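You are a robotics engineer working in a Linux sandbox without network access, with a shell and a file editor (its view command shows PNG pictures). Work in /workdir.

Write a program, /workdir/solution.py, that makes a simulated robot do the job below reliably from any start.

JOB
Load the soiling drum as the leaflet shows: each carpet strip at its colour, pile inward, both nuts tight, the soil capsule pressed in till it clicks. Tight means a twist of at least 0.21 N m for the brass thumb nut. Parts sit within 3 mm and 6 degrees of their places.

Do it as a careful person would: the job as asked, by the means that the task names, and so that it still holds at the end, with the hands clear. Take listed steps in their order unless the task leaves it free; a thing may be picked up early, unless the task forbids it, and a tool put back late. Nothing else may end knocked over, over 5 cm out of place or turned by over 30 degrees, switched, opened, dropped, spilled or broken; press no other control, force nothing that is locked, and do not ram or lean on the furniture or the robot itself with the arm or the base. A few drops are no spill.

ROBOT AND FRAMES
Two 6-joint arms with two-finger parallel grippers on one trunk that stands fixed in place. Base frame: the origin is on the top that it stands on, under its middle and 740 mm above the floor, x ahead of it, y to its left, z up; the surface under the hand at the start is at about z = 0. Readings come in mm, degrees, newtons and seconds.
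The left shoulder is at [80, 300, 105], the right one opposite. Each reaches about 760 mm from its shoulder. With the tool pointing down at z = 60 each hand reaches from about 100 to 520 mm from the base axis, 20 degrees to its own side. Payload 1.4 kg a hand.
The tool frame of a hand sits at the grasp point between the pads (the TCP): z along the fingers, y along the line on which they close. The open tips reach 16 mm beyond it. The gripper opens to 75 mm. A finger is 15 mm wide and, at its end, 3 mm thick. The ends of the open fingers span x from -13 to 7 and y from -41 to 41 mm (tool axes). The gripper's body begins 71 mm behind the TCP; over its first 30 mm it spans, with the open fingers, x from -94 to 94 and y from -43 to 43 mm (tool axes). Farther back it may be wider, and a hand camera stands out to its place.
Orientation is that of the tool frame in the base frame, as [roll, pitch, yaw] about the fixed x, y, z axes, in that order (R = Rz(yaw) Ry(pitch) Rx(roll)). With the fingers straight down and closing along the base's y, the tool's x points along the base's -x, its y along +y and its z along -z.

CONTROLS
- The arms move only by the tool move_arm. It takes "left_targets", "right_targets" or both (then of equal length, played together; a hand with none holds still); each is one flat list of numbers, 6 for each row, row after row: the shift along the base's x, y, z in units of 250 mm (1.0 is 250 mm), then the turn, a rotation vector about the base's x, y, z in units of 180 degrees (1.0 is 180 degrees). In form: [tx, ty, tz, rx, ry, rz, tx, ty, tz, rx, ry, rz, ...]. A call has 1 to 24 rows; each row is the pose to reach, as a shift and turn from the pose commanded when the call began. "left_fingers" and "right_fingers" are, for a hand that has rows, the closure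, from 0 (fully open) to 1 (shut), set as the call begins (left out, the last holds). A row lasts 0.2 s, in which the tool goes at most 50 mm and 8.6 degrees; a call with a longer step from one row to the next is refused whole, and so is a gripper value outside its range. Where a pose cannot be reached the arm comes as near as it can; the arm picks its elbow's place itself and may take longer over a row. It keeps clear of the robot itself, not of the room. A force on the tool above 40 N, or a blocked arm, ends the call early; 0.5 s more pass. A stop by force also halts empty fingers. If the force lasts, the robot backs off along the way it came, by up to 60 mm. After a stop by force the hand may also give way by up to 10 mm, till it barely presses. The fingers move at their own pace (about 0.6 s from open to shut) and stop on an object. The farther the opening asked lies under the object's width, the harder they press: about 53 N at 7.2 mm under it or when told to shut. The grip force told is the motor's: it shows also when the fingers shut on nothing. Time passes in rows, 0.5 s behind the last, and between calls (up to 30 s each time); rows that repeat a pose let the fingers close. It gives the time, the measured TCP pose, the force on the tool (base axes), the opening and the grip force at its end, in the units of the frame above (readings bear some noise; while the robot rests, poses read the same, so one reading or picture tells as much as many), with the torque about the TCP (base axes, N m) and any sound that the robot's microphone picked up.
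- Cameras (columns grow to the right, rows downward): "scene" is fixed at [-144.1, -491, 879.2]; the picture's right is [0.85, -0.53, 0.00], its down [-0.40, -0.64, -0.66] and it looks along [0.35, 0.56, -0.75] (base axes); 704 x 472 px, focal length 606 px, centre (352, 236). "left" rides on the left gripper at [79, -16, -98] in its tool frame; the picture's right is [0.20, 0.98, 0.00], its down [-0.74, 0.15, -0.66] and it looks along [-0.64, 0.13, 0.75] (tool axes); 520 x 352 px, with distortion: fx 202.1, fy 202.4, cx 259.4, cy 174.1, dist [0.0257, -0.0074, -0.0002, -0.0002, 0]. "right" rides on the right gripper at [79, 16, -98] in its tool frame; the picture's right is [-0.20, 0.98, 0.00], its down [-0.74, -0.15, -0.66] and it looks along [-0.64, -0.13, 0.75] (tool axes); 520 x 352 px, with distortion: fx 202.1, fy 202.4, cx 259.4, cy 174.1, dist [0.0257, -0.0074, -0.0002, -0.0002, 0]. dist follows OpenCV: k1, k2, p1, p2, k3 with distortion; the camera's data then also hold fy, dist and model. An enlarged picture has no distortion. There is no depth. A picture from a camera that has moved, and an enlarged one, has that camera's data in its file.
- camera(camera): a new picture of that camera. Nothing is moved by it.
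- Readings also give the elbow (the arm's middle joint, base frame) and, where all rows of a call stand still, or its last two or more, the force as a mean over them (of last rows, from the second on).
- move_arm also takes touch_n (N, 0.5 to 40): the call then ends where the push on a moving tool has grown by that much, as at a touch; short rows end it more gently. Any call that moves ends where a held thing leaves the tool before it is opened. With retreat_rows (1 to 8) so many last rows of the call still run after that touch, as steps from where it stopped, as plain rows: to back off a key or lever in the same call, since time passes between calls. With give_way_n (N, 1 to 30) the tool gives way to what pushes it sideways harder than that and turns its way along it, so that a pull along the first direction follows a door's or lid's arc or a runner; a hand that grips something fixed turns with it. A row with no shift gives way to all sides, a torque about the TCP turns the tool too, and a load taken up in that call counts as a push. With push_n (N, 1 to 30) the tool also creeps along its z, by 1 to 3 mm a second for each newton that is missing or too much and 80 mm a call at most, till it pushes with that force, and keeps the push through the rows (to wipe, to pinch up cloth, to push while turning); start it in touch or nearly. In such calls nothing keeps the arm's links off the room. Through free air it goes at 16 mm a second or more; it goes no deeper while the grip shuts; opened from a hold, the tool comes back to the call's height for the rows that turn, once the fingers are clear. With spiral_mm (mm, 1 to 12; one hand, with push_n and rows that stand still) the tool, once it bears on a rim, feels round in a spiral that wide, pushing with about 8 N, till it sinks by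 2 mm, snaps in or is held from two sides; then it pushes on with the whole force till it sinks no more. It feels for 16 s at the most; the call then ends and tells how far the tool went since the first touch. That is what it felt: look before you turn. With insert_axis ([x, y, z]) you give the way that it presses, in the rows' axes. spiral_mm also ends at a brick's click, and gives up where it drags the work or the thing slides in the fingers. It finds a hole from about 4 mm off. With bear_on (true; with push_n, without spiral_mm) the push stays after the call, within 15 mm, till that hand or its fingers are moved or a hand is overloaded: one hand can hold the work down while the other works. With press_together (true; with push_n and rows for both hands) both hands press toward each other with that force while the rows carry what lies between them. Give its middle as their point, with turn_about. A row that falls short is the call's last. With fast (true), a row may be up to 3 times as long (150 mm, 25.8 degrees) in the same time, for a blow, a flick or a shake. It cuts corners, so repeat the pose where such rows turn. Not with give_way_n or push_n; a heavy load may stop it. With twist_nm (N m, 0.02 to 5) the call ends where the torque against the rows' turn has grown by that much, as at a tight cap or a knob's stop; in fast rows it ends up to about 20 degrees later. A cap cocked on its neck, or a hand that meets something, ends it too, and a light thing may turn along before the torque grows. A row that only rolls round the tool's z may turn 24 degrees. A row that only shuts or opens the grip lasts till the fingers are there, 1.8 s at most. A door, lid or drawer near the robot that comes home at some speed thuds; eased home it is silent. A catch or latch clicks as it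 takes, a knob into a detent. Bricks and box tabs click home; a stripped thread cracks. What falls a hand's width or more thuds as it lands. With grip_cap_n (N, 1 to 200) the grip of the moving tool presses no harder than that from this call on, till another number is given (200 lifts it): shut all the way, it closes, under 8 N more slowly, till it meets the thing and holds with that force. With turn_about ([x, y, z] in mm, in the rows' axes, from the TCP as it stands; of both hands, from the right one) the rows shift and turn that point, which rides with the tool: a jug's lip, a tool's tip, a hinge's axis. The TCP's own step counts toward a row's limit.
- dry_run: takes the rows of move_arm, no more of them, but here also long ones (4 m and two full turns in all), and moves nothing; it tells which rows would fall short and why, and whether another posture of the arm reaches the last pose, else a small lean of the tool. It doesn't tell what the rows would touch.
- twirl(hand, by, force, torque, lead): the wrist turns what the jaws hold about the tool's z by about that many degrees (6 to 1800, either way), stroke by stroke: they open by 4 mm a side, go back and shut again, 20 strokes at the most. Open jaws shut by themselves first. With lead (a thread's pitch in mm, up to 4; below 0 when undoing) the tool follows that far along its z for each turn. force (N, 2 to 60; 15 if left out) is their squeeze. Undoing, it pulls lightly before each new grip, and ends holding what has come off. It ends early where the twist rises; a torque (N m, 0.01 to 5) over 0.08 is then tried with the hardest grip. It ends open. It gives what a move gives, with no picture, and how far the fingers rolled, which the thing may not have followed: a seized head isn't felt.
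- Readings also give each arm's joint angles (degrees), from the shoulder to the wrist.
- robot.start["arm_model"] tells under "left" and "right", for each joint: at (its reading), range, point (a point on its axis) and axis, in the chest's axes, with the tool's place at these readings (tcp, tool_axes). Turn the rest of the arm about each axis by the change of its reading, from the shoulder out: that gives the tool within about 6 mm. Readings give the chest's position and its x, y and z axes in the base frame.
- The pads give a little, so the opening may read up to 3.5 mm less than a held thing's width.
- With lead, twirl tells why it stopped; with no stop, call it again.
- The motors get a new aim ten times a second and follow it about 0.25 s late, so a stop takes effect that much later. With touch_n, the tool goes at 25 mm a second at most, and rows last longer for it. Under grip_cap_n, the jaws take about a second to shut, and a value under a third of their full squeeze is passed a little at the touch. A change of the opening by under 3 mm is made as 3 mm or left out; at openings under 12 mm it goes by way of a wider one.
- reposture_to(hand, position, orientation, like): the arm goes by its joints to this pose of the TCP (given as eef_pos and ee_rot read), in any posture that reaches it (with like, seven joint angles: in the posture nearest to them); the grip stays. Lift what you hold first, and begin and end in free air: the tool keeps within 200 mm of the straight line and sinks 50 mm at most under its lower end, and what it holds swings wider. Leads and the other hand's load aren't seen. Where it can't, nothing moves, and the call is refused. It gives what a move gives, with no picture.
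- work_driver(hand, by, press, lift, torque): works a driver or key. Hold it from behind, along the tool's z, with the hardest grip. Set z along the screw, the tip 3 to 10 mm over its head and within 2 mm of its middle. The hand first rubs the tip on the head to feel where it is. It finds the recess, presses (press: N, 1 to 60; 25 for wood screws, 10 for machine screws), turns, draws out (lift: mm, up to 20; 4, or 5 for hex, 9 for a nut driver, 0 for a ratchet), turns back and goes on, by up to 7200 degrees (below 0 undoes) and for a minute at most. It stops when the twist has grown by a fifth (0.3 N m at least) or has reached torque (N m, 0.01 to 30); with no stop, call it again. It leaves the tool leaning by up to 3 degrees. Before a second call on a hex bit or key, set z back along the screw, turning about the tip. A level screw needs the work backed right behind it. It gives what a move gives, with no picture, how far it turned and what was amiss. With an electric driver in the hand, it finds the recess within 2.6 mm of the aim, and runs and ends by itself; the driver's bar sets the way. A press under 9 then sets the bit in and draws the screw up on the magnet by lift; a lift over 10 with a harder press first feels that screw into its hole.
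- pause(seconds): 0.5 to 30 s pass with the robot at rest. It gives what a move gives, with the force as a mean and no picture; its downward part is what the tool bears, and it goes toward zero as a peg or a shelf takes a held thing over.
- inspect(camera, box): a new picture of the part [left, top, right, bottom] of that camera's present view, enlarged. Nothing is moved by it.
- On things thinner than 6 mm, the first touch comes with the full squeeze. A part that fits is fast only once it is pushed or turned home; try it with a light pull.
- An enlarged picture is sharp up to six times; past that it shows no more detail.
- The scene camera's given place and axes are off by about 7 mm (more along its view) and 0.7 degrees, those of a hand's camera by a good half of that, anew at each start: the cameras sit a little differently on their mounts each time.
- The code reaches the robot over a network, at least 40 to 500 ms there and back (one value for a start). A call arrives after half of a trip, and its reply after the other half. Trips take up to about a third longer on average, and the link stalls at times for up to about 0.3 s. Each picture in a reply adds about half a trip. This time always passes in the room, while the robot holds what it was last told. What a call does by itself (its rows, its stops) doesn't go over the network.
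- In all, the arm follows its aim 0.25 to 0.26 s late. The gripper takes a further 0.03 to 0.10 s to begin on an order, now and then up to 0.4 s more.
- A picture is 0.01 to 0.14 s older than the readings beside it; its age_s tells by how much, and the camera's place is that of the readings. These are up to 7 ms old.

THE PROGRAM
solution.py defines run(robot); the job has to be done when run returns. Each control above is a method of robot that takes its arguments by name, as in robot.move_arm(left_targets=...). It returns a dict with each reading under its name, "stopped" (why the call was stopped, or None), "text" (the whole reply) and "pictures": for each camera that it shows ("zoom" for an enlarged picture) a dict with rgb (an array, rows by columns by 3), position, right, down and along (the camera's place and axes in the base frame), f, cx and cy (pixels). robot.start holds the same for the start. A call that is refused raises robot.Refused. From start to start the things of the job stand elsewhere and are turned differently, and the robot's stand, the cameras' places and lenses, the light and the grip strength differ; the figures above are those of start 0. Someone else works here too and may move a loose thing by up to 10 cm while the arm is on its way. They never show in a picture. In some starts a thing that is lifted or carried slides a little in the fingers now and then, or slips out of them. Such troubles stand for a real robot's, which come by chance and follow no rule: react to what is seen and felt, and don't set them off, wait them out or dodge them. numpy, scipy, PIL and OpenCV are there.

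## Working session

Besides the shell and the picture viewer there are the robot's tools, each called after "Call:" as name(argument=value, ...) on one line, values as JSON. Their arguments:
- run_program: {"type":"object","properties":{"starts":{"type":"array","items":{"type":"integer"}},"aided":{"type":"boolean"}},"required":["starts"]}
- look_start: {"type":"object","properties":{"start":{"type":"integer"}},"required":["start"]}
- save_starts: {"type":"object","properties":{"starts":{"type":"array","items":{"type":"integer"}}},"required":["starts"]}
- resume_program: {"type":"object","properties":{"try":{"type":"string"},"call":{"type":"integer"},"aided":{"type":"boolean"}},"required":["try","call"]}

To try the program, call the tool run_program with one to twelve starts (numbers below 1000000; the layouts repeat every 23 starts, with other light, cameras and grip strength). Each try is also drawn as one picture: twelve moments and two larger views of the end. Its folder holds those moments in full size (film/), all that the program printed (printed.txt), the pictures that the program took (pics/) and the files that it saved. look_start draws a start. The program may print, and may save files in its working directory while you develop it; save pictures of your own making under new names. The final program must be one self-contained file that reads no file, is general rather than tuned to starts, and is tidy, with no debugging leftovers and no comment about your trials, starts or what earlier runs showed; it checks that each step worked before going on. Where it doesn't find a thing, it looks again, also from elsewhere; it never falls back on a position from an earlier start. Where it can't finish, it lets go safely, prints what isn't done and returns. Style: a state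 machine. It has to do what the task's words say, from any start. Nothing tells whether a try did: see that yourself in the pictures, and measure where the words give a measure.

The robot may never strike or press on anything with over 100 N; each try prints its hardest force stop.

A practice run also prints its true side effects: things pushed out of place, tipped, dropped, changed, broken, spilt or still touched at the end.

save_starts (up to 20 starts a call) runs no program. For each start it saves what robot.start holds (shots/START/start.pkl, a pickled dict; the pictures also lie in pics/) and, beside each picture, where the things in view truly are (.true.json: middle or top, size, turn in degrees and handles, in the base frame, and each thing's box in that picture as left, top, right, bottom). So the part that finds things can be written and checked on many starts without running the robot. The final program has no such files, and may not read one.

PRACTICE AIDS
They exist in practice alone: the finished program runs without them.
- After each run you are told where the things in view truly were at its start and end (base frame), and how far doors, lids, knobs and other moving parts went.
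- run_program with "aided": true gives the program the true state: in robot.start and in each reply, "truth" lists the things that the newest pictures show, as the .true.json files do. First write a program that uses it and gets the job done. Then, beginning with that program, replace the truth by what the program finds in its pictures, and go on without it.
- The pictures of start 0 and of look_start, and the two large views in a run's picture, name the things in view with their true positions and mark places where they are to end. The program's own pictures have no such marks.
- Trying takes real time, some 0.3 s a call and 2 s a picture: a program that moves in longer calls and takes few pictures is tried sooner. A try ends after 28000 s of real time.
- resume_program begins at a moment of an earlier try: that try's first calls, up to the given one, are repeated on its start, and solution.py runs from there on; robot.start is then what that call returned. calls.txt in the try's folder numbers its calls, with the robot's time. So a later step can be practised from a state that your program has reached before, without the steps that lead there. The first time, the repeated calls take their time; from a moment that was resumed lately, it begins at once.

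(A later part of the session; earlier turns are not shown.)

```bash
cd /workdir && cat src/56_fasten.py && sed -n 1,75p src/52_strip.py
```

```text
class RoundPart(LoosePart):
    """A part with a wide head on a narrow foot. If it has toppled, it is stood up again at a free place."""

    head = foot = (0.0, 0.0, 0.0)
    tips = ()
    leans = (0, 0)
    unsteady = (0, 0)
    turn = 180
    opening = 46.0

    def middle(self, T):
        """The middle of the head of the part at T."""
        return apply(T, UP * (self.head[1] + self.head[2]) / 2)

    def lowest(self, T):
        rims = [spokes(36) * radius + UP * z for radius, *ends in (self.head, self.foot) for z in ends]
        return apply(T, np.vstack(rims))[:, 2].min()

    def extent(self, T, margin):
        return super().extent(pose(self.middle(T)), margin)

    def match_toppled(self, view, guess, reach, tip, yaw):
        """The fit of the part tipped over toward yaw, its head on the line of sight to that of the guess."""
        rest = pose(-self.middle(ry(tip)) * (1, 1, 0) - UP * self.lowest(ry(tip))) @ ry(tip)

        def shape(eye):
            eye = apply(inv(rest), eye)
            return placed(rest, np.vstack([self.shape(eye), foot_shape(eye, self.head, self.foot)]))

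        x, y, _ = view.on_level(view.project(self.middle(guess)), self.middle(rest)[2])[0]
        start = search(view, shape, around(at(x, y) @ rz(yaw), 2, reach, reach), 2)
        fit = Fit([(view, shape)], start, (5, 5, 1.2, 0.5, 1, 10), (3.5, 2.2, 1.5, 1, 0.7))
        fit.T = fit.T @ rest
        return fit

    def match(self, view, guess, reach, turn):
        """At first sight each way of resting is tried. A toppled one has to fit well."""
        if tip_of(guess) > 30:
            tip = min(self.tips, key=lambda tip: abs(tip - tip_of(guess)))
            return self.match_toppled(view, guess, reach, tip, bearing(guess[:3, 1]) - 90)
        standing = super().match(view, guess, reach, 0)
        ways = [(tip, yaw) for tip in self.tips for yaw in range(0, 2 * turn, 15 if tip < 180 else 360)]
        fits = [self.match_toppled(view, guess, 12, tip, yaw) for tip, yaw in ways]
        dbg('ways', round(standing.share, 2), {t: round(max([f.share for f, w in zip(fits, ways) if w[0] == t] or [0]), 2) for t in self.tips})
        return max([standing, *(fit for fit in fits if fit.share > 0.6)], key=lambda fit: fit.share)

    def best_lean(self, grasp):
        """The hand's lean that brings the part nearest to upright with this grasp, and the tip that is left."""
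        needed = np.degrees(np.arctan2(-grasp[2, 0], -grasp[2, 2]))
        lean = np.clip(needed, *self.leans)
        return lean, abs(needed - lean)

    def rough_grasps(self):
        """Across the head. Those that let the part be set down most nearly upright come first."""
        middle = np.maximum(self.middle(self.lying), (-np.inf, -np.inf, 12.5))
        yaws = bearing(self.lying[:3, 1]) + (np.arange(0, 360, 15) if tilt_of(self.lying) < 30 else span(90, 90)[::2])
        grasps = [pinch(middle, yaw, lean, 9) for lean, yaw in grid((0, 12, 24, 38, -12, -24, -36), yaws)]
        for T in sorted(grasps, key=lambda T: round(self.best_lean(inv(self.lying) @ T)[1])):
            for arm in (self.bench.right, self.bench.left):
                yield arm, T

    def set_downs(self, point):
        """As nearly upright as can be. What would fall back is laid across the arm's line for a better grasp."""
        lean, tip = self.best_lean(self.grasp)
        if self.unsteady[0] < tip < self.unsteady[1]:
            lean = np.degrees(np.arcsin(-(self.lying @ self.grasp)[2, 0]))
        for roll in (0, 45, -45, 90, -90) if tip < 20 else (90, -90, 70, -70):
            T = pinch(point, self.arm.azimuth(point) + roll, lean, 9)
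            yield at(z=-self.lowest(T @ inv(self.grasp))) @ T


class Nut(RoundPart):
    widths = (23, 30)
    shape = staticmethod(nut_shape)
    size = 20.0
    head, foot = (NUT_R, KNURL_Z, NUT_HEIGHT), (HUB_R, 0.0, KNURL_Z)
    tips = (54, 90, 180)
    leans = (-36, 38)
    SEAT_Z = LID_Z + 8
    SWING, KNURL_PLAY = 110.0, 25.0
    RUNNING_GRIP, SNUG, TIGHT = 15.0, 0.1, 0.3

    def __init__(self, bench, first=None):
        super().__init__(bench, bench.left)
        self.name = "thumb nut %d" % (2 if first else 1)
        self.way = -1 if first else 1
        self.first = first
        self.stud = bench.drum @ at(0, self.way * STUD_R)
        self.foot_z = None

    def spots(self, view):
        """Yellow patches, then pale ones, as the brass may glare."""
        masks = [merged(colour_mask(view, "yellow", saturation), 3) for saturation in (0.4, 0.2)]
        return [spot for mask in masks for spot in middles(blobs(view, mask, NUT_HEIGHT / 2, 300, 1300))]

    def grasps(self):
        arm, middle = self.bench.left, self.middle(self.lying)
        if tip_of(self.lying) < 30:
            for lean, roll in grid((8, 0, 16, 24, 32, 40), (0, 30, -30, 60, -60, 90, -90)):
                yield arm, pinch(middle, arm.azimuth(middle) + roll, lean, 8)

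    def sight_stud(self):
        self.bench.sight_drum(self.arm)
        stud = self.bench.drum @ at(0, self.way * STUD_R)
        view = self.arm.look(apply(stud, grid((-15, 15), (-15, 15), (LID_Z, STUD_TOP + 10))))
        start = search(view, stud_tip_shape, around(stud, 0.5, 4, 4), 0.5)
        fit = Fit([(view, stud_tip_shape)], start, (2, 2, 0.01, 0.01, 0.01, 0.01), (1, 0.6, 0.4), contrast=5)
        dbg('stud', P6(inv(stud) @ fit.T)[:2], round(fit.share, 2))
        self.stud = fit.T if fit.share > 0.5 else stud

    def measure(self):
        """See how the nut sits in the fingers."""
        guess = self.carried
        view = self.arm.look(apply(guess, grid((-22, 22), (-22, 22), (0, 25))))
        start = search(view, nut_shape, self.slid(6, 8), 1.0)
        fit = Fit([(view, nut_shape)], guess, (2, 2, 2, 3, 3, 0.1), (1.5, 1, 0.5), start, 5)
        dbg('held', P6(inv(guess) @ fit.T), round(fit.share, 2), self.arm.width)
        if fit.share < 0.4:
            raise Trouble("it is not seen in the hand")
        self.held = inv(self.arm.tool) @ fit.T

    def over(self, z):
        """The tool pose that has the nut's foot at the height z on the stud's axis."""
        foot = apply(self.stud, UP * z)
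        yaw = self.arm.azimuth(foot) - 30 * self.way
        nut = pose(foot) @ rz(yaw - bearing(-inv(self.held)[:3, 0]))
        return self.arm.eased(nut @ inv(self.held), foot, 1.0)

    def place(self):
        arm = self.arm
        arm.rise(self.carry_z)
        arm.travel(self.over(STUD_TOP + 28))
        self.sight_stud()
        self.measure()
        self.insert(STUD_TOP, 10)
        self.measure()
        dbg('now', P6(inv(self.stud) @ self.carried))
        if self.carried[2, 3] > STUD_TOP - 4 or norm(gap(self.stud, self.carried)[:2]) > 5:
            raise Trouble("it does not go onto its stud")
        arm.lower(self.over(self.SEAT_Z + 5), 3)
        self.let_go(10)

    def grip_pose(self, roll, rise=0.0):
        """The fingers round the knurl, turned by roll from straight ahead, and as upright as the wrist allows."""
        middle = apply(self.stud, UP * (self.SEAT_Z + 15 + rise))
        return self.arm.eased(pinch(middle, self.arm.azimuth(middle), 0, 8), middle, 1.5) @ rz(-roll)

    def check(self):
        arm = self.arm = self.bench.left
        self.bench.take_over(arm)
        arm.rise()
        arm.travel(self.grip_pose(-30 * self.way, 38))
        arm.grip(self.opening)
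        self.bench.sight_drum(arm)
        guess = self.bench.drum @ at(0, self.way * STUD_R, self.SEAT_Z + 4)
        view = arm.look(apply(guess, grid((-25, 25), (-25, 25), (-5, 35))))
        start = search(view, nut_shape, around(guess, 1, 4, 4, 10), 1.0)
        fit = Fit([(view, nut_shape)], guess, (1.5, 1.5, 10, 2, 2, 0.1), (1.5, 1, 0.7), start, 5)
        dbg('nut', P6(inv(guess) @ fit.T) + (0, 0, 106, 0, 0, 0), round(fit.share, 2))
        if fit.share < 0.4 or norm(gap(guess, fit.T)[:2]) > 8:
            return False
        self.stud, self.foot_z = at(*fit.T[:2, 3], self.stud[2, 3]), fit.T[2, 3]
        return True

    def take_hold(self, force):
        """Open, turn back as far as the wrist goes, and shut round the knurl."""
        arm = self.arm
        target = self.grip_pose(self.SWING)
        if arm.tool[2, 3] > target[2, 3] + 15:
            arm.settle(self.grip_pose(-30 * self.way), 2, 2)
        arm.grip(37)
        arm.roll((bearing(-arm.tool[:3, 0]) - bearing(-target[:3, 0]) - 30) % 360 - 330)
        arm.settle(target, 1.2, 2)
        dbg('hold', gap(target, arm.tool), tilt_of(arm.tool))
        if not self.widths[0] < arm.grip(0, force) < self.widths[1]:
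            raise Trouble("the grip missed")

    def run_down(self):
        """Spin the nut with a light grip till it is snug."""
        for stroke in range(12):
            self.take_hold(self.RUNNING_GRIP)
            if stroke < 2:
                self.arm.shift(-UP * 3)
            self.arm.roll(2 * self.SWING, twist_nm=self.SNUG)
            dbg('stroke', P6(inv(self.stud) @ self.arm.tool)[:3], self.bench.reply['left_torque'])
            if self.bench.reply["stopped"]:
                break

    def tighten(self, stops):
        """Twist the nut with a hard grip till it has stood the full twist so many times in a row."""
        arm, count = self.arm, 0
        for _ in range(10):
            self.take_hold(200.0)
            turned = arm.roll(66, 3, twist_nm=self.TIGHT)
            dbg('tighten', self.name, turned, self.bench.reply['left_torque'], (self.bench.reply['stopped'] or '')[:50])
            count = count + 1 if "torque" in (self.bench.reply["stopped"] or "") else 0
            if count >= stops and turned < self.KNURL_PLAY:
                break
        else:
            raise Trouble("it does not get tight")
        arm.grip(self.opening)
        arm.lift(30)
        if not self.check() or self.foot_z > self.SEAT_Z + 3.5:
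            raise Trouble("it is not down on the lid")

    def secure(self):
        """The second nut presses the seal and may slacken the first, so that one is tried again."""
        self.run_down()
        self.tighten(2)
        self.bench.landmarks[self.way] = at(0, self.way * STUD_R, self.SEAT_Z), nut_shape
        if self.first:
            if not self.first.check():
                raise Trouble("the first nut is not on its stud")
            self.first.tighten(1)


class Capsule(RoundPart):
    name = "soil capsule"
    widths = (21, 29)
    stands_alone = False
    carry_z = 215.0
    shape = staticmethod(head_shape)
    size = 22.0
    level = HOLDER_Z
    head, foot = (HEAD_R, -HEAD_HEIGHT, 0.0), (SHANK_R, -CAPSULE_LENGTH, -HEAD_HEIGHT)
    tips = (84, 90, 180)
    leans = (-48, 56)
    unsteady = (3, 80)
    MOUTH_Z = LID_Z + 34
    HOME_Z = MOUTH_Z + HEAD_HEIGHT
    MOST_FORCE = 28.0

    def __init__(self, bench):
        super().__init__(bench, bench.left)
        self.bore = None
        self.top = None

    def spots(self, view):
        return middles(blobs(view, colour_mask(view, "green", 0.4, 25), HOLDER_Z - HEAD_HEIGHT / 2, 300, 1300))

    def grasps(self):
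        arm, middle = self.bench.left, self.middle(self.lying)
        if tip_of(self.lying) < 30:
            for lean, roll in grid((14, 22, 30), (0, 30, -30, 60, -60)):
                yield arm, pinch(middle, arm.azimuth(middle) + roll, lean, 10)

    def draw_out(self):
        super().draw_out()
        self.level = CAPSULE_LENGTH

    def pick(self):
        super().pick()
        self.arm.lift(40)

    def measure(self):
        """See how the capsule sits in the fingers."""
        guess = self.carried
        view = self.arm.look(apply(guess, grid((-25, 25), (-25, 25), (8, -68))))
        start = search(view, capsule_shape, self.slid(6, 12), 1.0)
        fit = Fit([(view, capsule_shape)], guess, (2, 2, 2, 3, 3, 0.1), (1.5, 1, 0.5), start, 5)
        dbg('held', P6(inv(guess) @ fit.T), round(fit.share, 2), self.arm.width)
        if fit.share < 0.4:
            raise Trouble("it is not seen in the hand")
        self.held = inv(self.arm.tool) @ fit.T

    def over(self, z):
        """The tool pose that has the capsule's foot at the height z on the bore's axis."""
        foot = apply(self.bore, UP * z)
        capsule = pose(foot + UP * CAPSULE_LENGTH) @ rz(self.arm.azimuth(foot) - bearing(-inv(self.held)[:3, 0]))
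        return self.arm.eased(capsule @ inv(self.held), foot, 1.0)

    def sight_bore(self):
        self.bench.sight_drum(self.arm)
        lid = self.bench.drum @ at(z=LID_Z)
        view = self.arm.look(apply(lid, grid((-30, 30), (-30, 30), (0, 40))))
        fit = Fit([(view, knob_shape)], lid, (1.5, 1.5, 0.05, 0.1, 0.1, 0.1), (2, 1, 0.5))
        dbg('bore', P6(inv(lid) @ fit.T), fit.share)
        self.bore = (fit.T if fit.share > 0.4 else lid) @ at(z=-LID_Z)

    def place(self):
        arm = self.arm
        self.bore = self.bench.drum
        arm.rise(self.carry_z)
        arm.travel(self.over(self.MOUTH_Z + 18))
        self.sight_bore()
        self.measure()
        if not self.insert(self.MOUTH_Z, 13):
            raise Trouble("it does not enter the bore")
        arm.lower(self.over(self.MOUTH_Z - 21), 3, 6)
        dbg('in', P6(inv(self.bore) @ self.carried), arm.force)
        self.let_go(16)
        arm.lift(30)

    def sight_head(self):
        """See where the capsule's top is. True if it stands in the bore."""
        guess = self.bore @ at(z=self.HOME_Z + 14)
        view = self.arm.look(apply(guess, grid((-25, 25), (-25, 25), (-40, 22))))
        start = search(view, head_shape, around(guess, 1, 3, 3, 18), 1.0)
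        fit = Fit([(view, head_shape)], guess, (2, 2, 20, 3, 3, 0.1), (1.5, 1, 0.8), start, 5)
        dbg('capsule', P6(inv(self.bore) @ fit.T), round(fit.share, 2))
        if fit.share < 0.35 or norm(gap(guess, fit.T)[:2]) > 6:
            return False
        self.top = fit.T[:3, 3]
        return True

    def edge_at(self, point):
        """The tool pose that has the lowest edge of the leaning fingertips at this point."""
        return self.arm.eased(pinch(point, self.arm.azimuth(point), 0, FINGERTIP) @ at(-5.5), point, 2.0)

    def check(self):
        arm = self.arm = self.bench.left
        self.bench.take_over(arm)
        self.bore = self.bench.drum if self.bore is None else self.bore
        arm.rise(200)
        arm.travel(self.edge_at(apply(self.bore, UP * (self.HOME_Z + 42))))
        arm.grip(self.opening)
        self.bench.sight_drum(arm)
        return self.sight_head()

    def secure(self):
        """Press on the middle of the head with the shut fingers till it clicks. Pressed aside, it would jam."""
        arm = self.arm
        arm.grip(0, 20.0)
        for within in (1.5, 0.8):
            arm.settle(self.edge_at(self.top + UP * 4), within, 3)
            self.sight_head()
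        arm.glide(self.edge_at(self.top - UP * 4), 4)
        pushed = 0
        while not self.bench.reply.get("heard") and arm.force[2] < self.MOST_FORCE and pushed < 80:
            pushed += 5
            if not arm.push(-UP * 5):
                break
            dbg(apply(inv(self.bore) @ arm.tool, (5.5, 0, FINGERTIP)), arm.force, tilt_of(arm.tool))
        clicked = self.bench.reply.get("heard")
        arm.push(UP * (pushed + 10))
        if not self.check() or self.top[2] > self.HOME_Z + (3 if clicked else 1.5):
            raise Trouble("it is not pressed home")
# ---------------------------------------------------------------- the parts

def pinch(point, yaw, lean, depth=12.0):
    """The tool pose that pinches this point, heading yaw, the fingers leaning forward."""
    return pose(point) @ rz(yaw) @ ry(-lean) @ FINGERS_DOWN @ at(z=-depth)


class Part:
    """Something to be found, picked up, put in its place and checked."""

    name = ""
    widths = (0, 0)
    stands_alone = False
    cramped = False
    fallen = False
    carry_z = SAFE_Z + 15

    def __init__(self, bench, arm):
        self.bench, self.arm = bench, arm
        self.lying = None
        self.held = None
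        self.picked_at = None

    @property
    def carried(self):
        return self.arm.tool @ self.held

    def in_hand(self):
        return self.held is not None and self.widths[0] < self.arm.width < self.widths[1]

    def slid(self, reach, turn):
        """Poses that the part may have after sliding between the pads."""
        pads = self.arm.tool @ at(z=10)
        return around(pads, 1.5, reach, 1.5, reach, pitches=span(turn, 2)) @ inv(pads) @ self.carried

    def take(self, grasp, force=200.0):
        """Come down on the part with this grasp, given in its own frame, and shut the fingers."""
        arm, target = self.arm, self.lying @ grasp
        arm.settle(at(z=16) @ target, 1.5, 2)
        if all(arm.lower(target) > 5 for _ in range(2)):
            raise Trouble("the fingers met something")
        arm.settle(target, 1.2, 2)
        arm.grip(0, force)
        dbg('take', self.name, arm.width, gap(target, arm.tool))
        self.held = inv(grasp)
        if not self.in_hand():
            self.held = None
            arm.grip(arm.width + 8)
            raise Trouble("the grip missed")
        self.picked_at = arm.tool
        arm.load_width = self.widths[0]

    def insert(self, mouth, depth, hover=4.0):
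        """Bring the part's foot from over the height mouth to depth below it. True if it went in."""
        arm = self.arm
        arm.glide(self.over(mouth + hover + 4))
        for radius in (0.0, 3.0, 4.5):
            arm.settle(self.over(mouth + hover), 0.6, 3)
            dbg('aim', gap(self.over(mouth + hover), arm.tool))
            if radius:
                arm.stir(radius, hover + 2.5)
                dbg('stirred', gap(self.over(mouth), arm.tool), arm.force)
            if arm.lower(self.over(mouth - depth), 3, 6) < depth / 2:
                return True
            dbg('held up', gap(self.over(mouth), arm.tool), arm.force)
        arm.lift(depth + 5)
        return False

    def mend(self):
        """Set the part right if it sits nearly in its place. True if that was tried."""
        return False

    def secure(self):
        """Make the part fast in its place."""
```

```bash
cd /workdir && cat src/40_arm.py && cat dev/dropround.py
```

```text
# ---------------------------------------------------------------- arms

JOINTS = [0, 1, 3, 4, 5, 6]
FULL_OPENING = 75.0
FINGERTIP = 16.0
SAFE_Z = 160.0


def rodrigues(axis, angles):
    """Rotations about one axis, one for each angle."""
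    K = np.cross(np.eye(3), axis)
    a = np.radians(angles)[:, None, None]
    return np.eye(3) + np.sin(a) * K + (1 - np.cos(a)) * (K @ K)


class Chain:
    """An arm's kinematics as the robot tells them."""

    def __init__(self, model, chest):
        self.home = np.array(model["at"])[JOINTS]
        self.limits = np.array(model["range"])[JOINTS]
        self.points = np.array(model["point"])[JOINTS] + chest
        self.axes = unit(np.array(model["axis"])[JOINTS])
        self.tool = pose(np.array(model["tcp"]) + chest, turn_of(np.array(model["tool_axes"]).T))

    def forward(self, q):
        """Tool poses and Jacobians for rows of joint angles."""
        T = np.tile(np.eye(4), (len(q), 1, 1))
        axes, points = [], []
        for i, (axis, point) in enumerate(zip(self.axes, self.points)):
            axes.append(T[:, :3, :3] @ axis)
            points.append(T[:, :3, :3] @ point + T[:, :3, 3])
            link = np.tile(np.eye(4), (len(q), 1, 1))
            link[:, :3, :3] = rodrigues(axis, q[:, i] - self.home[i])
            link[:, :3, 3] = point - link[:, :3, :3] @ point
            T = T @ link
        T = T @ self.tool
        axes, points = np.stack(axes, 2), np.stack(points, 2)
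        return T, np.concatenate([np.radians(np.cross(axes, T[:, :3, 3:] - points, axis=1)), axes], 1)

    def solve(self, target, q, forward=None):
        """Joint angles for a pose, searched from q, or None."""
        for _ in range(30):
            T, J = (a[0] for a in (forward or self.forward)(q[None]))
            error = gap(T, target)
            if np.abs(error).max() < 0.01:
                return q
            step = np.linalg.solve(J.T @ J + 1e-3 * np.eye(6), J.T @ error)
            q = q + step * min(1, 25 / np.abs(step).max())
        return None


class Arm:
    """One arm. Its poses are true ones: the readings corrected by what its camera has seen."""

    # Spread of the error terms: joint offsets, stand, tool offset, camera turn, sag and play.
    SPREAD = np.r_[[2.0] * 6, [15.0] * 3, [1.2] * 3, [1.2] * 3, [0.5] * 3, [0.3] * 4, [0.15] * 6]

    def __init__(self, rig, side):
        self.rig, self.side = rig, side
        start = rig.reply
        self.chain = Chain(start["arm_model"][side], np.array(start["chest position"]))
        self.root = self.chain.points[0] * (1, 1, 0)
        self.terms = np.zeros(len(self.SPREAD))
        self.sightings = []
        self.fix = np.eye(4)
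        self.play = np.zeros(6)
        self.load_width = 0.0
        self.q = self.chain.home
        self.update()
        self.optics = start["pictures"][side]
        self.mount = inv(self.reading) @ View(self.optics).T

    # ---- readings and the error model

    def update(self):
        reply = self.rig.reply
        turn = Rotation.from_euler("xyz", reply[self.side + "_ee_rot"], degrees=True)
        self.reading = pose(reply[self.side + "_eef_pos"], turn.as_rotvec(degrees=True))
        q = np.array(reply[self.side + "_joint angles"])[JOINTS]
        refined = self.chain.solve(self.reading, q)
        q = q if refined is None else refined
        self.play = np.clip(self.play + (q - self.q) / 0.15, -1, 1)
        self.q = q
        self.width = reply[self.side + "_width"]
        self.force = np.array(reply[self.side + "_wrist_force"])

    def model(self, q, play=0.0, terms=None):
        """True tool poses, and Jacobians, for rows of joint readings."""
        terms = self.terms if terms is None else terms
        J = self.chain.forward(q)[1]
        sag = J[:, 2] * np.r_[0, terms[18:22], 0]
        T = self.chain.forward(q + terms[:6] + sag + terms[22:] * play)[0]
        stand = pose(self.root + terms[6:9], terms[9:12]) @ pose(-self.root)
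        return stand @ T @ pose(terms[12:15]), J

    def lens(self, terms=None):
        """The camera's pose in the tool frame."""
        turn = (self.terms if terms is None else terms)[15:18]
        return pose((6, 0, 5), turn) @ pose((-6, 0, -5)) @ self.mount

    @property
    def foot(self):
        return self.root + self.terms[6:9] * (1, 1, 0)

    @property
    def tool(self):
        return self.fix @ self.model(self.q[None], self.play)[0][0]

    @property
    def camera(self):
        return self.tool @ self.lens()

    def sighted(self, camera, learn):
        """Take the camera's true pose, as found from the drum, for this posture."""
        if learn and all(np.abs(self.q - q).max() > 3 for q, _, _ in self.sightings):
            self.sightings.append((self.q, self.play, camera))
            self.calibrate()
        self.fix = camera @ inv(self.model(self.q[None], self.play)[0][0] @ self.lens())

    def calibrate(self):
        q, play, cameras = (np.array(a) for a in zip(*self.sightings))
        focus = inv(self.mount) @ at(z=50)

        def misfit(terms):
            off = inv(cameras @ focus) @ self.model(q, play, terms)[0] @ self.lens(terms) @ focus
            turn = Rotation.from_matrix(off[:, :3, :3]).as_rotvec(degrees=True)
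            error = np.c_[off[:, :3, 3] / 0.4, turn / 0.2]
            return np.r_[(error / (1 + (error / 4) ** 2) ** 0.25).ravel(), terms / self.SPREAD]

        self.terms = least_squares(misfit, self.terms, x_scale=self.SPREAD, max_nfev=8).x

    # ---- planning

    def joints_for(self, target, margin=2.5, near=None):
        """The joint readings at which the tool truly has this pose, or None."""
        if near is None:
            near = self.chain.home.copy()
            azimuth = bearing(target[:3, 3] - self.foot)
            near[0] += azimuth * self.chain.axes[0, 2]
            near[5] += wrap(bearing(-target[:3, 0]) - azimuth) * np.sign(self.chain.axes[5, 2])
        q = self.chain.solve(inv(self.fix) @ target, near, self.model)
        low, high = self.chain.limits.T
        return q if q is not None and (q > low + margin).all() and (q < high - margin).all() else None

    def reaches(self, *targets, margin=2.5):
        return all(self.joints_for(T, margin) is not None for T in targets)

    def azimuth(self, point):
        return bearing(np.asarray(point) - self.foot)

    def leaned(self, point, yaw, lean):
        """The pose at point with the fingers down, turned by yaw, leaning away from the shoulder."""
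        return pose(point, -lean * heading(self.azimuth(point) + 90)) @ rz(yaw) @ FINGERS_DOWN

    def station(self, inward, radius, z, lean):
        """A pose at this radius from the foot, swung toward the other arm by inward."""
        yaw = -inward * np.sign(self.foot[1])
        return self.leaned(self.foot + radius * heading(yaw) + UP * z, yaw, lean)

    def eased(self, T, pivot=None, margin=3.0):
        """T with as little extra lean, about the pivot, as the wrist needs."""
        pivot = T[:3, 3] if pivot is None else pivot
        for lean in [*range(8), *range(8, 61, 3)]:
            leaning = pose(pivot, -lean * heading(self.azimuth(pivot) + 90)) @ pose(-pivot) @ T
            if self.reaches(leaning, margin=margin):
                return leaning
        raise OutOfReach("a place is out of the %s arm's reach" % self.side)

    def raised(self, T, z):
        return self.eased(at(z=z - T[2, 3]) @ T)

    def drawn_in(self, radius):
        """The tool's pose, brought in to this distance from the foot."""
        out = (self.tool[:3, 3] - self.foot) * (1, 1, 0)
        return self.eased(pose(unit(out) * min(0, radius - norm(out))) @ self.tool)

    def comes_down_to(self, T):
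        """Whether the tool can come straight down to this pose, keeping its lean for the last part."""
        if not self.reaches(T, at(z=18) @ T, margin=3):
            return False
        try:
            return all(tilt_of(self.raised(T, z)) < 60 for z in (T[2, 3] + 55, SAFE_Z + 10))
        except OutOfReach:
            return False

    def keeps_clear(self, T):
        """Whether the robot lets this arm come near its own body as far as this pose needs, and a little more."""
        goals = [self.joints_for(P, 0.0) for P in (self.raised(T, SAFE_Z), at(z=20) @ T, T)]
        if any(q is None for q in goals):
            return False
        path = list(self.chain.forward(np.vstack([np.linspace(self.q, goals[0], 5), goals[1:]]))[0])
        path += [at(x, y, -5) @ path[-1] for x, y in grid((-4, 4), (-4, 4))]
        text = self.rig.ask("dry_run", **self.targets([gap(self.reading, P) for P in path[1:]]))["text"]
        short = re.search(r"short: row ([\d, ]+)", text)
        return short is None or max(map(int, re.findall(r"\d+", short[1]))) < 5

    # ---- moving

    def targets(self, rows):
        return {self.side + "_targets": (np.asarray(rows, float) / ([250.0] * 3 + [180.0] * 3)).ravel().tolist()}

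    def send(self, rows, **options):
        """Play rows of shifts and turns, counted from the present command."""
        reply = self.rig.call("move_arm", **self.targets(rows), **options)
        if self.load_width and (self.width < self.load_width or "left the tool" in (reply["stopped"] or "")):
            self.load_width = 0.0
            raise Trouble("it slipped out of the hand")
        return reply

    def push(self, step):
        """Move the command on by this step, wherever the hand is held up. True if nothing stopped the arm."""
        shares = np.linspace(0, 1, int(norm(step) / 20) + 3)[1:]
        return not self.send([np.r_[step * share, 0, 0, 0] for share in [*shares, 1]])["stopped"]

    def follow(self, joints, **options):
        """Pass through these joint readings. True if nothing stopped the arm."""
        path = self.chain.forward(np.array(joints))[0]
        origin = self.chain.forward(self.q[None])[0][0]
        for first in range(0, len(path), 23):
            part = path[first:first + 23]
            if self.send([gap(origin, T) for T in [*part, part[-1]]], **options)["stopped"]:
                return False
            origin = part[-1]
        return True

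    def travel(self, *targets, stride=38.0):
        """Swing by the joints through these poses."""
        joints, q = [], self.q
        for target in targets:
            goal = self.joints_for(target, 0.0)
            if goal is None:
                raise OutOfReach("a pose is out of the %s arm's reach" % self.side)
            fine = np.linspace(q, goal, 41)
            path = self.chain.forward(fine)[0]
            steps = np.array([gap(a, b) for a, b in zip(path, path[1:])])
            pace = np.maximum(norm(steps[:, :3], axis=1) / stride, norm(steps[:, 3:], axis=1) / 7.5).max()
            joints += list(np.linspace(q, goal, int(pace * 40) + 2)[1:])
            q = goal
        far = norm(gap(self.tool, targets[-1])[:3]) > 100
        if not self.follow(joints) or norm(gap(self.tool, targets[-1])[:3]) > 30:
            raise Trouble("the %s arm was stopped on its way" % self.side)
        if far:
            self.fix = np.eye(4)

    def glide(self, target, stride=15.0, **options):
        """Go to a pose in a straight line. True if nothing stopped the arm."""
        now = self.fix @ self.model(self.q[None])[0][0]
        step = gap(self.tool, target)
        count = int(max(norm(step[:3]) / stride, norm(step[3:]) / 5)) + 1
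        joints = [self.q]
        for i in range(1, count + 1):
            joints.append(self.joints_for(nudged(now, step * i / count), -1.0, joints[-1]))
            if joints[-1] is None:
                raise OutOfReach("a line is out of the %s arm's reach" % self.side)
        return self.follow(joints[1:], **options)

    def settle(self, target, within=1.0, tries=4):
        """Glide to a pose and take out what friction leaves. Returns how far the command ran ahead of the hand."""
        start, asked = self.tool, np.zeros(6)
        for i in range(tries):
            error = gap(self.tool, target)
            if norm(error[:3]) < within and norm(error[3:]) < 0.6 * within:
                break
            step = error * (0.75 if i else 1.0)
            asked += step
            if not self.glide(nudged(self.tool, step)):
                raise Trouble("the %s hand met something" % self.side)
        return asked - gap(start, self.tool)

    def lower(self, target, stride=5.0, touch=8.0):
        """Go down to a pose, ready to meet something. Returns how far the hand stays above it."""
        for attempt in range(4):
            before = self.tool[2, 3]
            # The joints' friction can pass for a touch, but then the hand gets further at the next attempt.
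            if self.glide(target, stride, touch_n=touch) or (attempt and before - self.tool[2, 3] < 2):
                break
            if self.tool[2, 3] - target[2, 3] < 2:
                break
        return self.tool[2, 3] - target[2, 3]

    def lift(self, height):
        """Go straight up, leaning only as far as the wrist needs."""
        try:
            self.glide(self.eased(at(z=height) @ self.tool, margin=0.5), 20)
        except OutOfReach:
            self.push(UP * height)

    def rise(self, z=SAFE_Z):
        """Go straight up to at least this height."""
        for _ in range(3):
            if self.tool[2, 3] < z - 7:
                self.lift(z - self.tool[2, 3])

    def stir(self, radius, press):
        """Bear down by press and circle ever wider, so that what is held finds its hole."""
        rows = [np.r_[radius * (0.35 + 0.65 * k / 21) * heading(48 * k) - UP * press, 0, 0, 0] for k in range(22)]
        self.send(rows + [(0, 0, -press, 0, 0, 0)] * 2)

    def shift(self, step, **options):
        return self.glide(nudged(self.tool, np.r_[step, 0, 0, 0]), **options)

    def roll(self, angle, stride=22.0, **options):
        """Turn about the tool's z, clockwise seen from behind. Returns how far the hand turned."""
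        count, before = int(abs(angle) / stride) + 1, self.reading
        steps = [*range(1, count + 1), count]
        self.send([np.r_[0, 0, 0, before[:3, 2] * angle * i / count] for i in steps], **options)
        return wrap(bearing((inv(before) @ self.reading)[:3, 0]) - angle / 2) + angle / 2

    def grip(self, opening, force=200.0):
        self.load_width = 0.0
        closure = float(np.clip(1 - opening / FULL_OPENING, 0, 1))
        self.send(np.zeros((5, 6)), grip_cap_n=force, **{self.side + "_fingers": closure})
        return self.width

    # ---- looking

    def look(self, points=None, most=4.0):
        """A picture of the hand's camera, enlarged round these points if there are any."""
        plain = View(self.optics, self.camera)
        if points is not None:
            pixels = np.clip(plain.project(points), 0, plain.size)
            low, high = pixels.min(0), pixels.max(0)
            zoom = min(most, (plain.size / (high - low + 1)).min())
            if zoom > 1.2:
                half = plain.size / zoom / 2
                middle = np.clip((low + high) / 2, half, plain.size - half)
                box = np.round(np.r_[middle - half, middle + half]).astype(int).tolist()
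                return View(self.rig.ask("inspect", camera=self.side, box=box)["pictures"]["zoom"], plain.T)
        return View(self.rig.ask("camera", camera=self.side)["pictures"][self.side], plain.T)

    def find_fingers(self):
        """Measure where the camera sits from the outline of the fingertips. True if they were seen."""
        sights = []
        for opening in (20, FULL_OPENING):
            shape = finger_shape(self.grip(opening))
            view = self.look(apply(self.tool, grid((6,), (-60, 60), (-25, 20))))
            view.T = self.mount
            sights.append((view, shape))
        start = search(*sights[0], around(np.eye(4), 1.5, 9, 9, 9), 1.5)
        fit = Fit(sights, np.eye(4), (5, 5, 5, 0.5, 0.5, 0.5), (3, 2, 1, 0.5, 0.3), start)
        dbg('fingers', self.side, P6(fit.T), fit.share)
        if fit.share > 0.7:
            self.mount = inv(fit.T) @ self.mount
        return fit.share > 0.7


class Rig:
    """The robot: its calls and its arms."""

    def __init__(self, robot):
        self.robot = robot
        self.reply = robot.start
        self.left, self.right = Arm(self, "left"), Arm(self, "right")

    def ask(self, name, **arguments):
        try:
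            return getattr(self.robot, name)(**arguments)
        except self.robot.Refused as refusal:
            raise Trouble("%s was refused: %s" % (name, refusal))

    def call(self, name, **arguments):
        self.reply = self.ask(name, **arguments)
        self.left.update()
        self.right.update()
        return self.reply
WHOLE=False
def tell(tag):
    dbg(tag,[(t['name'][:7],np.round(t['centre']).tolist(),round(t['yaw']),round(t['tilt'])) for t in _D.get('truth',[]) if 'nut' in t['name'] or 'capsule' in t['name']])
def main(job):
    import random
    rnd=random.Random(int(abs(job.bench.reply['left_eef_pos'][2]*100+job.bench.reply['right_eef_pos'][2]*1000)))
    todo={'thumb nut 1':1,'thumb nut 2':1,'soil capsule':1} if WHOLE else {'thumb nut 1':4,'soil capsule':2}
    while job.state!='end':
        if not WHOLE and job.parts and isinstance(job.part,Strip):
            job.parts=[p for p in job.parts if p.name in todo]
        if job.state=='place' and todo.get(job.part.name):
            p=job.part; arm=p.arm; todo[p.name]-=1
            h=rnd.uniform(20,110)
            arm.lift(h); arm.load_width=0
            arm.glide(nudged(arm.raised(arm.tool,arm.tool[2,3]+40),np.r_[rnd.uniform(-8,8),rnd.uniform(-8,8),0,0,0,0]),20,left_fingers=rnd.uniform(0.5,0.6))
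            arm.grip(0)
            print('DROP',p.name,round(h),'after',job.failures)
            job.failures=0
            job.note('dropped'); job.state='recover'
            if not WHOLE: p.picked_at=None; job.failures=2
        elif not WHOLE and job.parts and job.state in('place','stop'):
            print('DONE' if job.state=='place' else 'GIVEN UP',job.part.name,'after',job.failures)
            if job.part.in_hand(): job.part.put_back()
            job.parts.pop(0); job.failures=0; job.state='find' if job.parts else 'stop'
        was=job.state
        job.step()
        if was=='find' and job.parts and isinstance(job.part,RoundPart): tell('TRUTH')
```

```bash
cd /workdir && sed -n 75,193p src/52_strip.py && cat src/50_bench.py
```

```text
    def let_go(self, spread=8.0):
        self.held = None
        if self.arm.width < self.widths[1]:
            self.arm.grip(self.arm.width + spread)

    def put_back(self):
        """Set the part down where it was taken."""
        arm = self.arm
        arm.rise(self.carry_z)
        arm.travel(arm.raised(self.picked_at, self.carry_z))
        arm.glide(arm.eased(at(z=45) @ self.picked_at))
        arm.lower(self.picked_at)
        self.let_go()
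        self.picked_at = None
        arm.lift(40)


class Strip(Part):
    widths = (7.5, 12.5)
    carry_z = 222.0
    LEAN = 15.0

    def __init__(self, bench, colour, index):
        super().__init__(bench, bench.left)
        self.name = "%s strip %d" % (colour, index + 1)
        self.colour, self.index = colour, index
        azimuth = self.arm.azimuth(bench.drum[:3, 3])
        slots = [bench.drum @ rz(a + 60 * (colour == "red")) @ at(SLOT_R, 0, FLOOR_Z + STRIP_LENGTH) @ rz(180)
                 for a in (0, 120, 240)]
        self.slot = sorted(slots, key=lambda T: -T[:3, 1] @ heading(azimuth))[index]
        way = np.sign(self.slot[:3, 1] @ heading(azimuth))
        self.grasp = pinch((4, 0, -8), 90 * way, self.LEAN)

    def find(self):
        bench, arm = self.bench, self.arm
        bench.take_over(arm)
        if not bench.rack:
            bench.find_rack()
        guess = bench.rack[self.colour, self.index]
        azimuth = arm.azimuth(guess[:3, 3])
        for turn in (0, 25, -25):
            yaw = azimuth + wrap(bearing(guess[:3, 0]) - azimuth, 180) + turn
            arm.travel(arm.eased(pinch(guess[:3, 3] + UP * 62, yaw, 10)))
            if turn == 0:
                arm.grip(32)
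            view = arm.look(apply(guess, grid((-20, 20), (-45, 45), (-40, 10))))
            start = search(view, strip_face_shape, around(guess, 1.5, 9, 12, 0, span(4, 4)), 1.5)
            fit = Fit([(view, strip_face_shape)], guess, (5, 5, 0.5, 1, 1.5, 3), (2, 1, 0.6), start)
            dbg('strip', P6(inv(guess) @ fit.T), fit.share, pile_colour(view, fit.T))
            if fit.share > 0.6 and pile_colour(view, fit.T) == self.colour:
                self.lying = upright(fit.T)
                bench.standing.pop((self.colour, self.index), None)
                return
        self.fallen = self.lying is not None
        raise Trouble("it is not in the rack")

    def pick(self):
        arm = self.arm
        arm.travel(arm.eased(at(z=40) @ self.lying @ self.grasp))
        self.take(self.grasp)
        arm.lift(40)

    def over(self, z):
        """The tool pose that has the strip's foot at the height z over its slot."""
        strip = self.slot @ at(z=z - FLOOR_Z)
        return self.arm.eased(strip @ inv(self.held), apply(strip, -UP * STRIP_LENGTH), 1.5)

    def measure(self):
        """See how the strip sits in the fingers. The further it seems to have slid, the clearer it has to show."""
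        arm, guess = self.arm, self.arm.tool @ inv(self.grasp)
        view = arm.look(apply(self.carried, grid((-10, 20), (-33, 33), (-94, 5)))).tints(0.4)
        fits = {}
        for doubt, middle, y, z, roll, pitch in ((0.0, guess @ at(z=1.5), 3, 4.5, 3, 2), (0.1, self.carried, 6, 9, 12, 2),
                                                 (0.2, guess @ at(z=-12), 7.5, 4.5, 8, 7)):
            poses = around(middle, 1.5, 0, y, z, (0,), span(roll, 1), span(pitch, 1))
            start = search(view, strip_edge_shape, poses, 1.0)
            fit = Fit([(view, strip_edge_shape)], middle, (0.5, 2, 3, 4, 1.5, 0.5), (2, 1, 0.5), start, 4)
            fits[fit] = fit.share - doubt
        fit = max(fits, key=fits.get)
        dbg('held', P6(inv(guess) @ fit.T), apply(inv(guess) @ fit.T, (0, 0, -86)), round(fit.share, 2), arm.width)
        if fit.share > 0.45:
            self.held = inv(arm.tool) @ fit.T

    def place(self):
        arm = self.arm
        arm.rise(185)
        arm.travel(arm.raised(arm.tool, self.carry_z), self.over(STUD_TOP + 10))
        for _ in range(3):
            arm.glide(self.over(GUIDE_Z + 16))
            self.bench.glance(arm, True)
            self.measure()
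            if self.insert(GUIDE_Z, 8):
                break
        else:
            raise Trouble("it does not enter its slot")
        tip_over_foot = apply(inv(self.held), UP * FINGERTIP)[2] + STRIP_LENGTH
        for z in (45, max(FLOOR_Z + 1.5, COLLAR_Z + 0.5 - tip_over_foot)):
            lag = arm.lower(self.over(z))
            dbg('down', z, lag, arm.force)
            if lag > 12:
                raise Trouble("it sticks in its slot")
        self.let_go()
        arm.lift(45)

    def check(self):
        arm = self.arm
        if norm(gap(arm.tool, self.slot)[:2]) > 40:
            arm.rise()
            arm.travel(arm.eased(at(z=50) @ self.slot @ self.grasp))
            arm.grip(32)
        self.bench.sight_drum(arm)
        view = arm.look(apply(self.slot, grid((-15, 20), (-35, 35), (-10, 10))))
        fit = Fit([(view.tints(), strip_top_shape)], self.slot, (0.7, 0.7, 4, 0.3, 0.3, 0.5), (3, 1.5, 0.8), contrast=4)
        off = inv(self.slot) @ fit.T
        top = view.read(view.project(apply(fit.T, grid((0,), span(20, 2), (0,)))))
        dbg('check', P6(off), fit.share, pile_colour(view, fit.T), np.median(warmth(top)))
        arm.rise()
        return fit.share > 0.5 and norm(off[:3, 3]) < 4 and np.median(warmth(top)) > 0.11
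# ---------------------------------------------------------------- the bench

# Viewpoints: swing toward the other arm, radius, height, lean.
SCANS = [(45, 180, 190, 16), (5, 180, 190, 16), (80, 180, 190, 16), (-35, 180, 190, 16),
         (60, 140, 150, 5), (10, 140, 150, 5), (-35, 260, 200, 22), (20, 280, 200, 22), (60, 280, 200, 22),
         (0, 370, 190, 18)]
PARKED = (-20, 180, 200, 20)

# Postures over the drum that calibrate an arm: roll, distance short of the middle, height, lean.
POSTURES = {"left": [(0, 20, 190, 12), (-70, 0, 180, 10), (30, -50, 165, 8), (80, 0, 175, 8), (0, 80, 160, 10)],
            "right": [(0, 110, 180, 20), (-50, 40, 160, 22), (50, 40, 160, 22), (0, 30, 160, 24)]}


# Points of a finger in the tool frame: x, its thickness there, z.
GRIPPER = [(6, 4, 16), (-8, 4, 16), (6, 13, -24), (-36, 13, -26), (-62, 16, -39),
           (6, 20, -60), (-27, 20, -62), (-60, 20, -63), (-94, 20, -65)]

# Steps of the robot's mast: radius, top.
MAST = [(54, 59), (40, 80), (36, 110), (24, 400)]


class Bench(Rig):
    """The robot with what it knows of the drum."""

    def __init__(self, robot):
        super().__init__(robot)
        self.drum = None
        self.mast = None
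        self.rack = {}
        self.standing = {}
        self.landmarks = {"drum": (np.eye(4), drum_shape)}

    def shape(self, eye):
        """The drum's outline with that of the parts that sit on it."""
        return np.vstack([placed(T, shape(apply(inv(T), eye))) for T, shape in self.landmarks.values()])

    def park(self, arm):
        arm.rise()
        target = arm.eased(arm.station(*PARKED))
        if norm(gap(arm.tool, target)[:3]) > 40:
            arm.travel(target)

    def other(self, arm):
        return self.right if arm is self.left else self.left

    def take_over(self, arm):
        """Get the other arm out of this one's way."""
        self.park(self.other(arm))

    def clearance(self, arm, T, opening):
        """How far the gripper at T stays from the drum, the rack, its strips, the mast and the arms' feet."""
        fingers = [(x, way * (opening / 2 + thick), z) for way in span(1, 0.25) for x, thick, z in GRIPPER]
        camera = arm.mount[:3, 3] + grid((-14, 14), (-14, 14), (-14, 14))
        points = apply(T, np.vstack([fingers, grid((-30, 0, 30), (-25, 0, 25), (-71,)), camera]))
        posts = [(self.drum[:3, 3], FLANGE_R + 2, 135), (arm.foot, 60, 170), (self.other(arm).foot, 85, 400)]
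        posts += [(self.mast, radius, top) for radius, top in MAST]
        posts += [(place[:3, 3], 25, RACK_Z) for place in self.standing.values()]
        if T[2, 3] < DIVIDER_Z + 10:
            posts += [(apply(place, (5, y, 0)), 18, DIVIDER_Z) for place in self.rack.values() for y in (-15, 15)]
        return min(np.maximum(norm(points[:, :2] - middle[:2], axis=1) - radius, points[:, 2] - top).min()
                   for middle, radius, top in posts)

    def scan(self, arm, toward=None):
        """Pictures from one viewpoint after another, beginning with those that face this point."""
        stations = [arm.eased(arm.station(*station)) for station in SCANS]
        if toward is not None:
            stations.sort(key=lambda T: norm(apply(T, (0, 0, 250))[:2] - toward[:2]))
        arm.rise()
        for station in stations:
            arm.travel(station)
            yield arm.look()

    def find_fingers(self, arm):
        for inward in (60, 20, 85):
            arm.travel(arm.station(inward, 170, 150, 5))
            if arm.find_fingers():
                return self.park(arm)
        raise Trouble("the %s fingers are not seen clearly" % arm.side)

    def spot_drum(self, arm, view):
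        """Correct the arm's pose roughly by the drum's marks. True if they are in this view."""
        T = find_drum(view)
        if T is None:
            return False
        dbg('found', arm.side, P6(T))
        if self.drum is None:
            self.drum = at(z=-T[2, 3]) @ upright(T)
        T = max((T @ rz(a) for a in (0, 120, 240)), key=lambda T: T[:3, 0] @ self.drum[:3, 0])
        arm.sighted(self.drum @ inv(T) @ view.T, False)
        return True

    def find_drum(self):
        if not any(self.spot_drum(self.left, view) for view in self.scan(self.left)):
            raise Trouble("the drum is not found")

    def fit_drum(self, view, wide):
        """The better of two fits: from where the drum should be, and from the best place round that."""
        poses = around(self.drum, 4, 40, 40, 20, span(4, 4)) if wide else around(self.drum, 3, 9, 9, 9)
        fits = [Fit([(view, self.shape)], self.drum, (20, 20, 20, 4, 4, 4), (6, 4, 3, 2, 1.5, 0.8, 0.5), start)
                for start in (self.drum, search(view, self.shape, poses, 4 if wide else 3))]
        return max(fits, key=lambda fit: fit.hits)

    def sight_drum(self, arm, learn=False):
        """Look at the drum and correct the arm's pose by it. Returns the view."""
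        expected = [self.drum]
        for wide in (False, True):
            view = arm.look(apply(self.drum, spokes(12) * (FLANGE_R + (40 if wide else 10)) + UP * FLANGE_Z))
            fit = self.fit_drum(view, wide)
            off = min(norm(gap(T @ at(z=FLANGE_Z), fit.T @ at(z=FLANGE_Z))) for T in expected)
            expected.append(fit.T)
            dbg('drum', arm.side, gap(self.drum, fit.T), fit.hits, round(fit.share, 2))
            if fit.hits > 70 and fit.share > (0.3 if off < 3.5 else 0.5):
                view.T = self.drum @ inv(fit.T) @ view.T
                arm.sighted(view.T, learn)
                return view
        raise Trouble("the drum is not seen clearly")

    def glance(self, arm, learn=False):
        """Correct the arm's pose by the drum if enough of that is in view."""
        with contextlib.suppress(Trouble):
            self.sight_drum(arm, learn)

    def overview(self):
        """Look down into the drum with the left hand. Returns the view."""
        arm, middle = self.left, self.drum[:3, 3]
        self.take_over(arm)
        arm.rise()
        yaw = arm.azimuth(middle)
        arm.travel(arm.eased(arm.leaned(middle + 25 * heading(yaw) + UP * SAFE_Z, yaw, 0)))
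        return self.sight_drum(arm)

    def watch(self):
        """Look at the drum with the left hand from aside, clear of the right hand's way. Returns the view."""
        arm, middle = self.left, self.drum[:3, 3]
        yaw = arm.azimuth(middle) - 25
        target = arm.eased(pinch(middle - 130 * heading(yaw) + UP * 240, yaw, 30, 0))
        if norm(gap(arm.tool, target)[:3]) > 15:
            arm.rise()
            arm.travel(target)
            arm.grip(FULL_OPENING)
        return self.sight_drum(arm)

    def calibrate(self, arm):
        middle = self.drum[:3, 3]
        azimuth = arm.azimuth(middle)
        views = []
        for roll, back, z, lean in POSTURES[arm.side]:
            arm.travel(arm.eased(arm.leaned(middle - back * heading(azimuth) + UP * z, azimuth + roll, lean)))
            if not views:
                self.spot_drum(arm, arm.look())
            views.append(self.sight_drum(arm, True))
        dbg(arm.terms)
        return views

    def find_studs(self, views):
        """The marks repeat after a third of a turn; the studs tell which way the drum stands."""
        fits = [Fit([(view, studs_shape) for view in views], self.drum @ rz(a), [0.3] * 6, (1.5, 1))
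                for a in (0, 120, 240)]
        dbg('studs', [fit.hits for fit in fits])
        self.drum = self.drum @ rz(120 * np.argmax([fit.hits for fit in fits]))

    def find_mast(self):
        """The readings tell only roughly where the mast stands, which is not enough to grip beside it."""
        guess = pose(np.mean([arm.foot - arm.root for arm in (self.left, self.right)], 0))
        self.take_over(self.left)
        for view in self.scan(self.left, guess[:3, 3]):
            start = search(view, mast_shape, around(guess, 2, 30, 16, 4), 2)
            fit = Fit([(view, mast_shape)], start, (10, 10, 2, 0.3, 0.3, 0.1), (4, 2.5, 1.5), contrast=4)
            dbg('mast', P6(guess)[:2], P6(fit.T), fit.hits, round(fit.share, 2))
            if fit.share > 0.55 and fit.hits > 30:
                guess = fit.T
                break
        self.mast = guess[:3, 3]

    def find_rack(self):
        """Note the strips' places by colour and number, the far ones first."""
        for view in self.scan(self.left):
            rack = find_rack(view)
            if rack is not None:
                for colour, places in RACK.items():
                    places = sorted(upright(rack) @ places, key=lambda T: -norm(T[:3, 3] - self.left.foot))
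                    self.rack.update({(colour, index): T for index, T in enumerate(places)})
                self.standing = dict(self.rack)
                return
        raise Trouble("the strips are not found")
```

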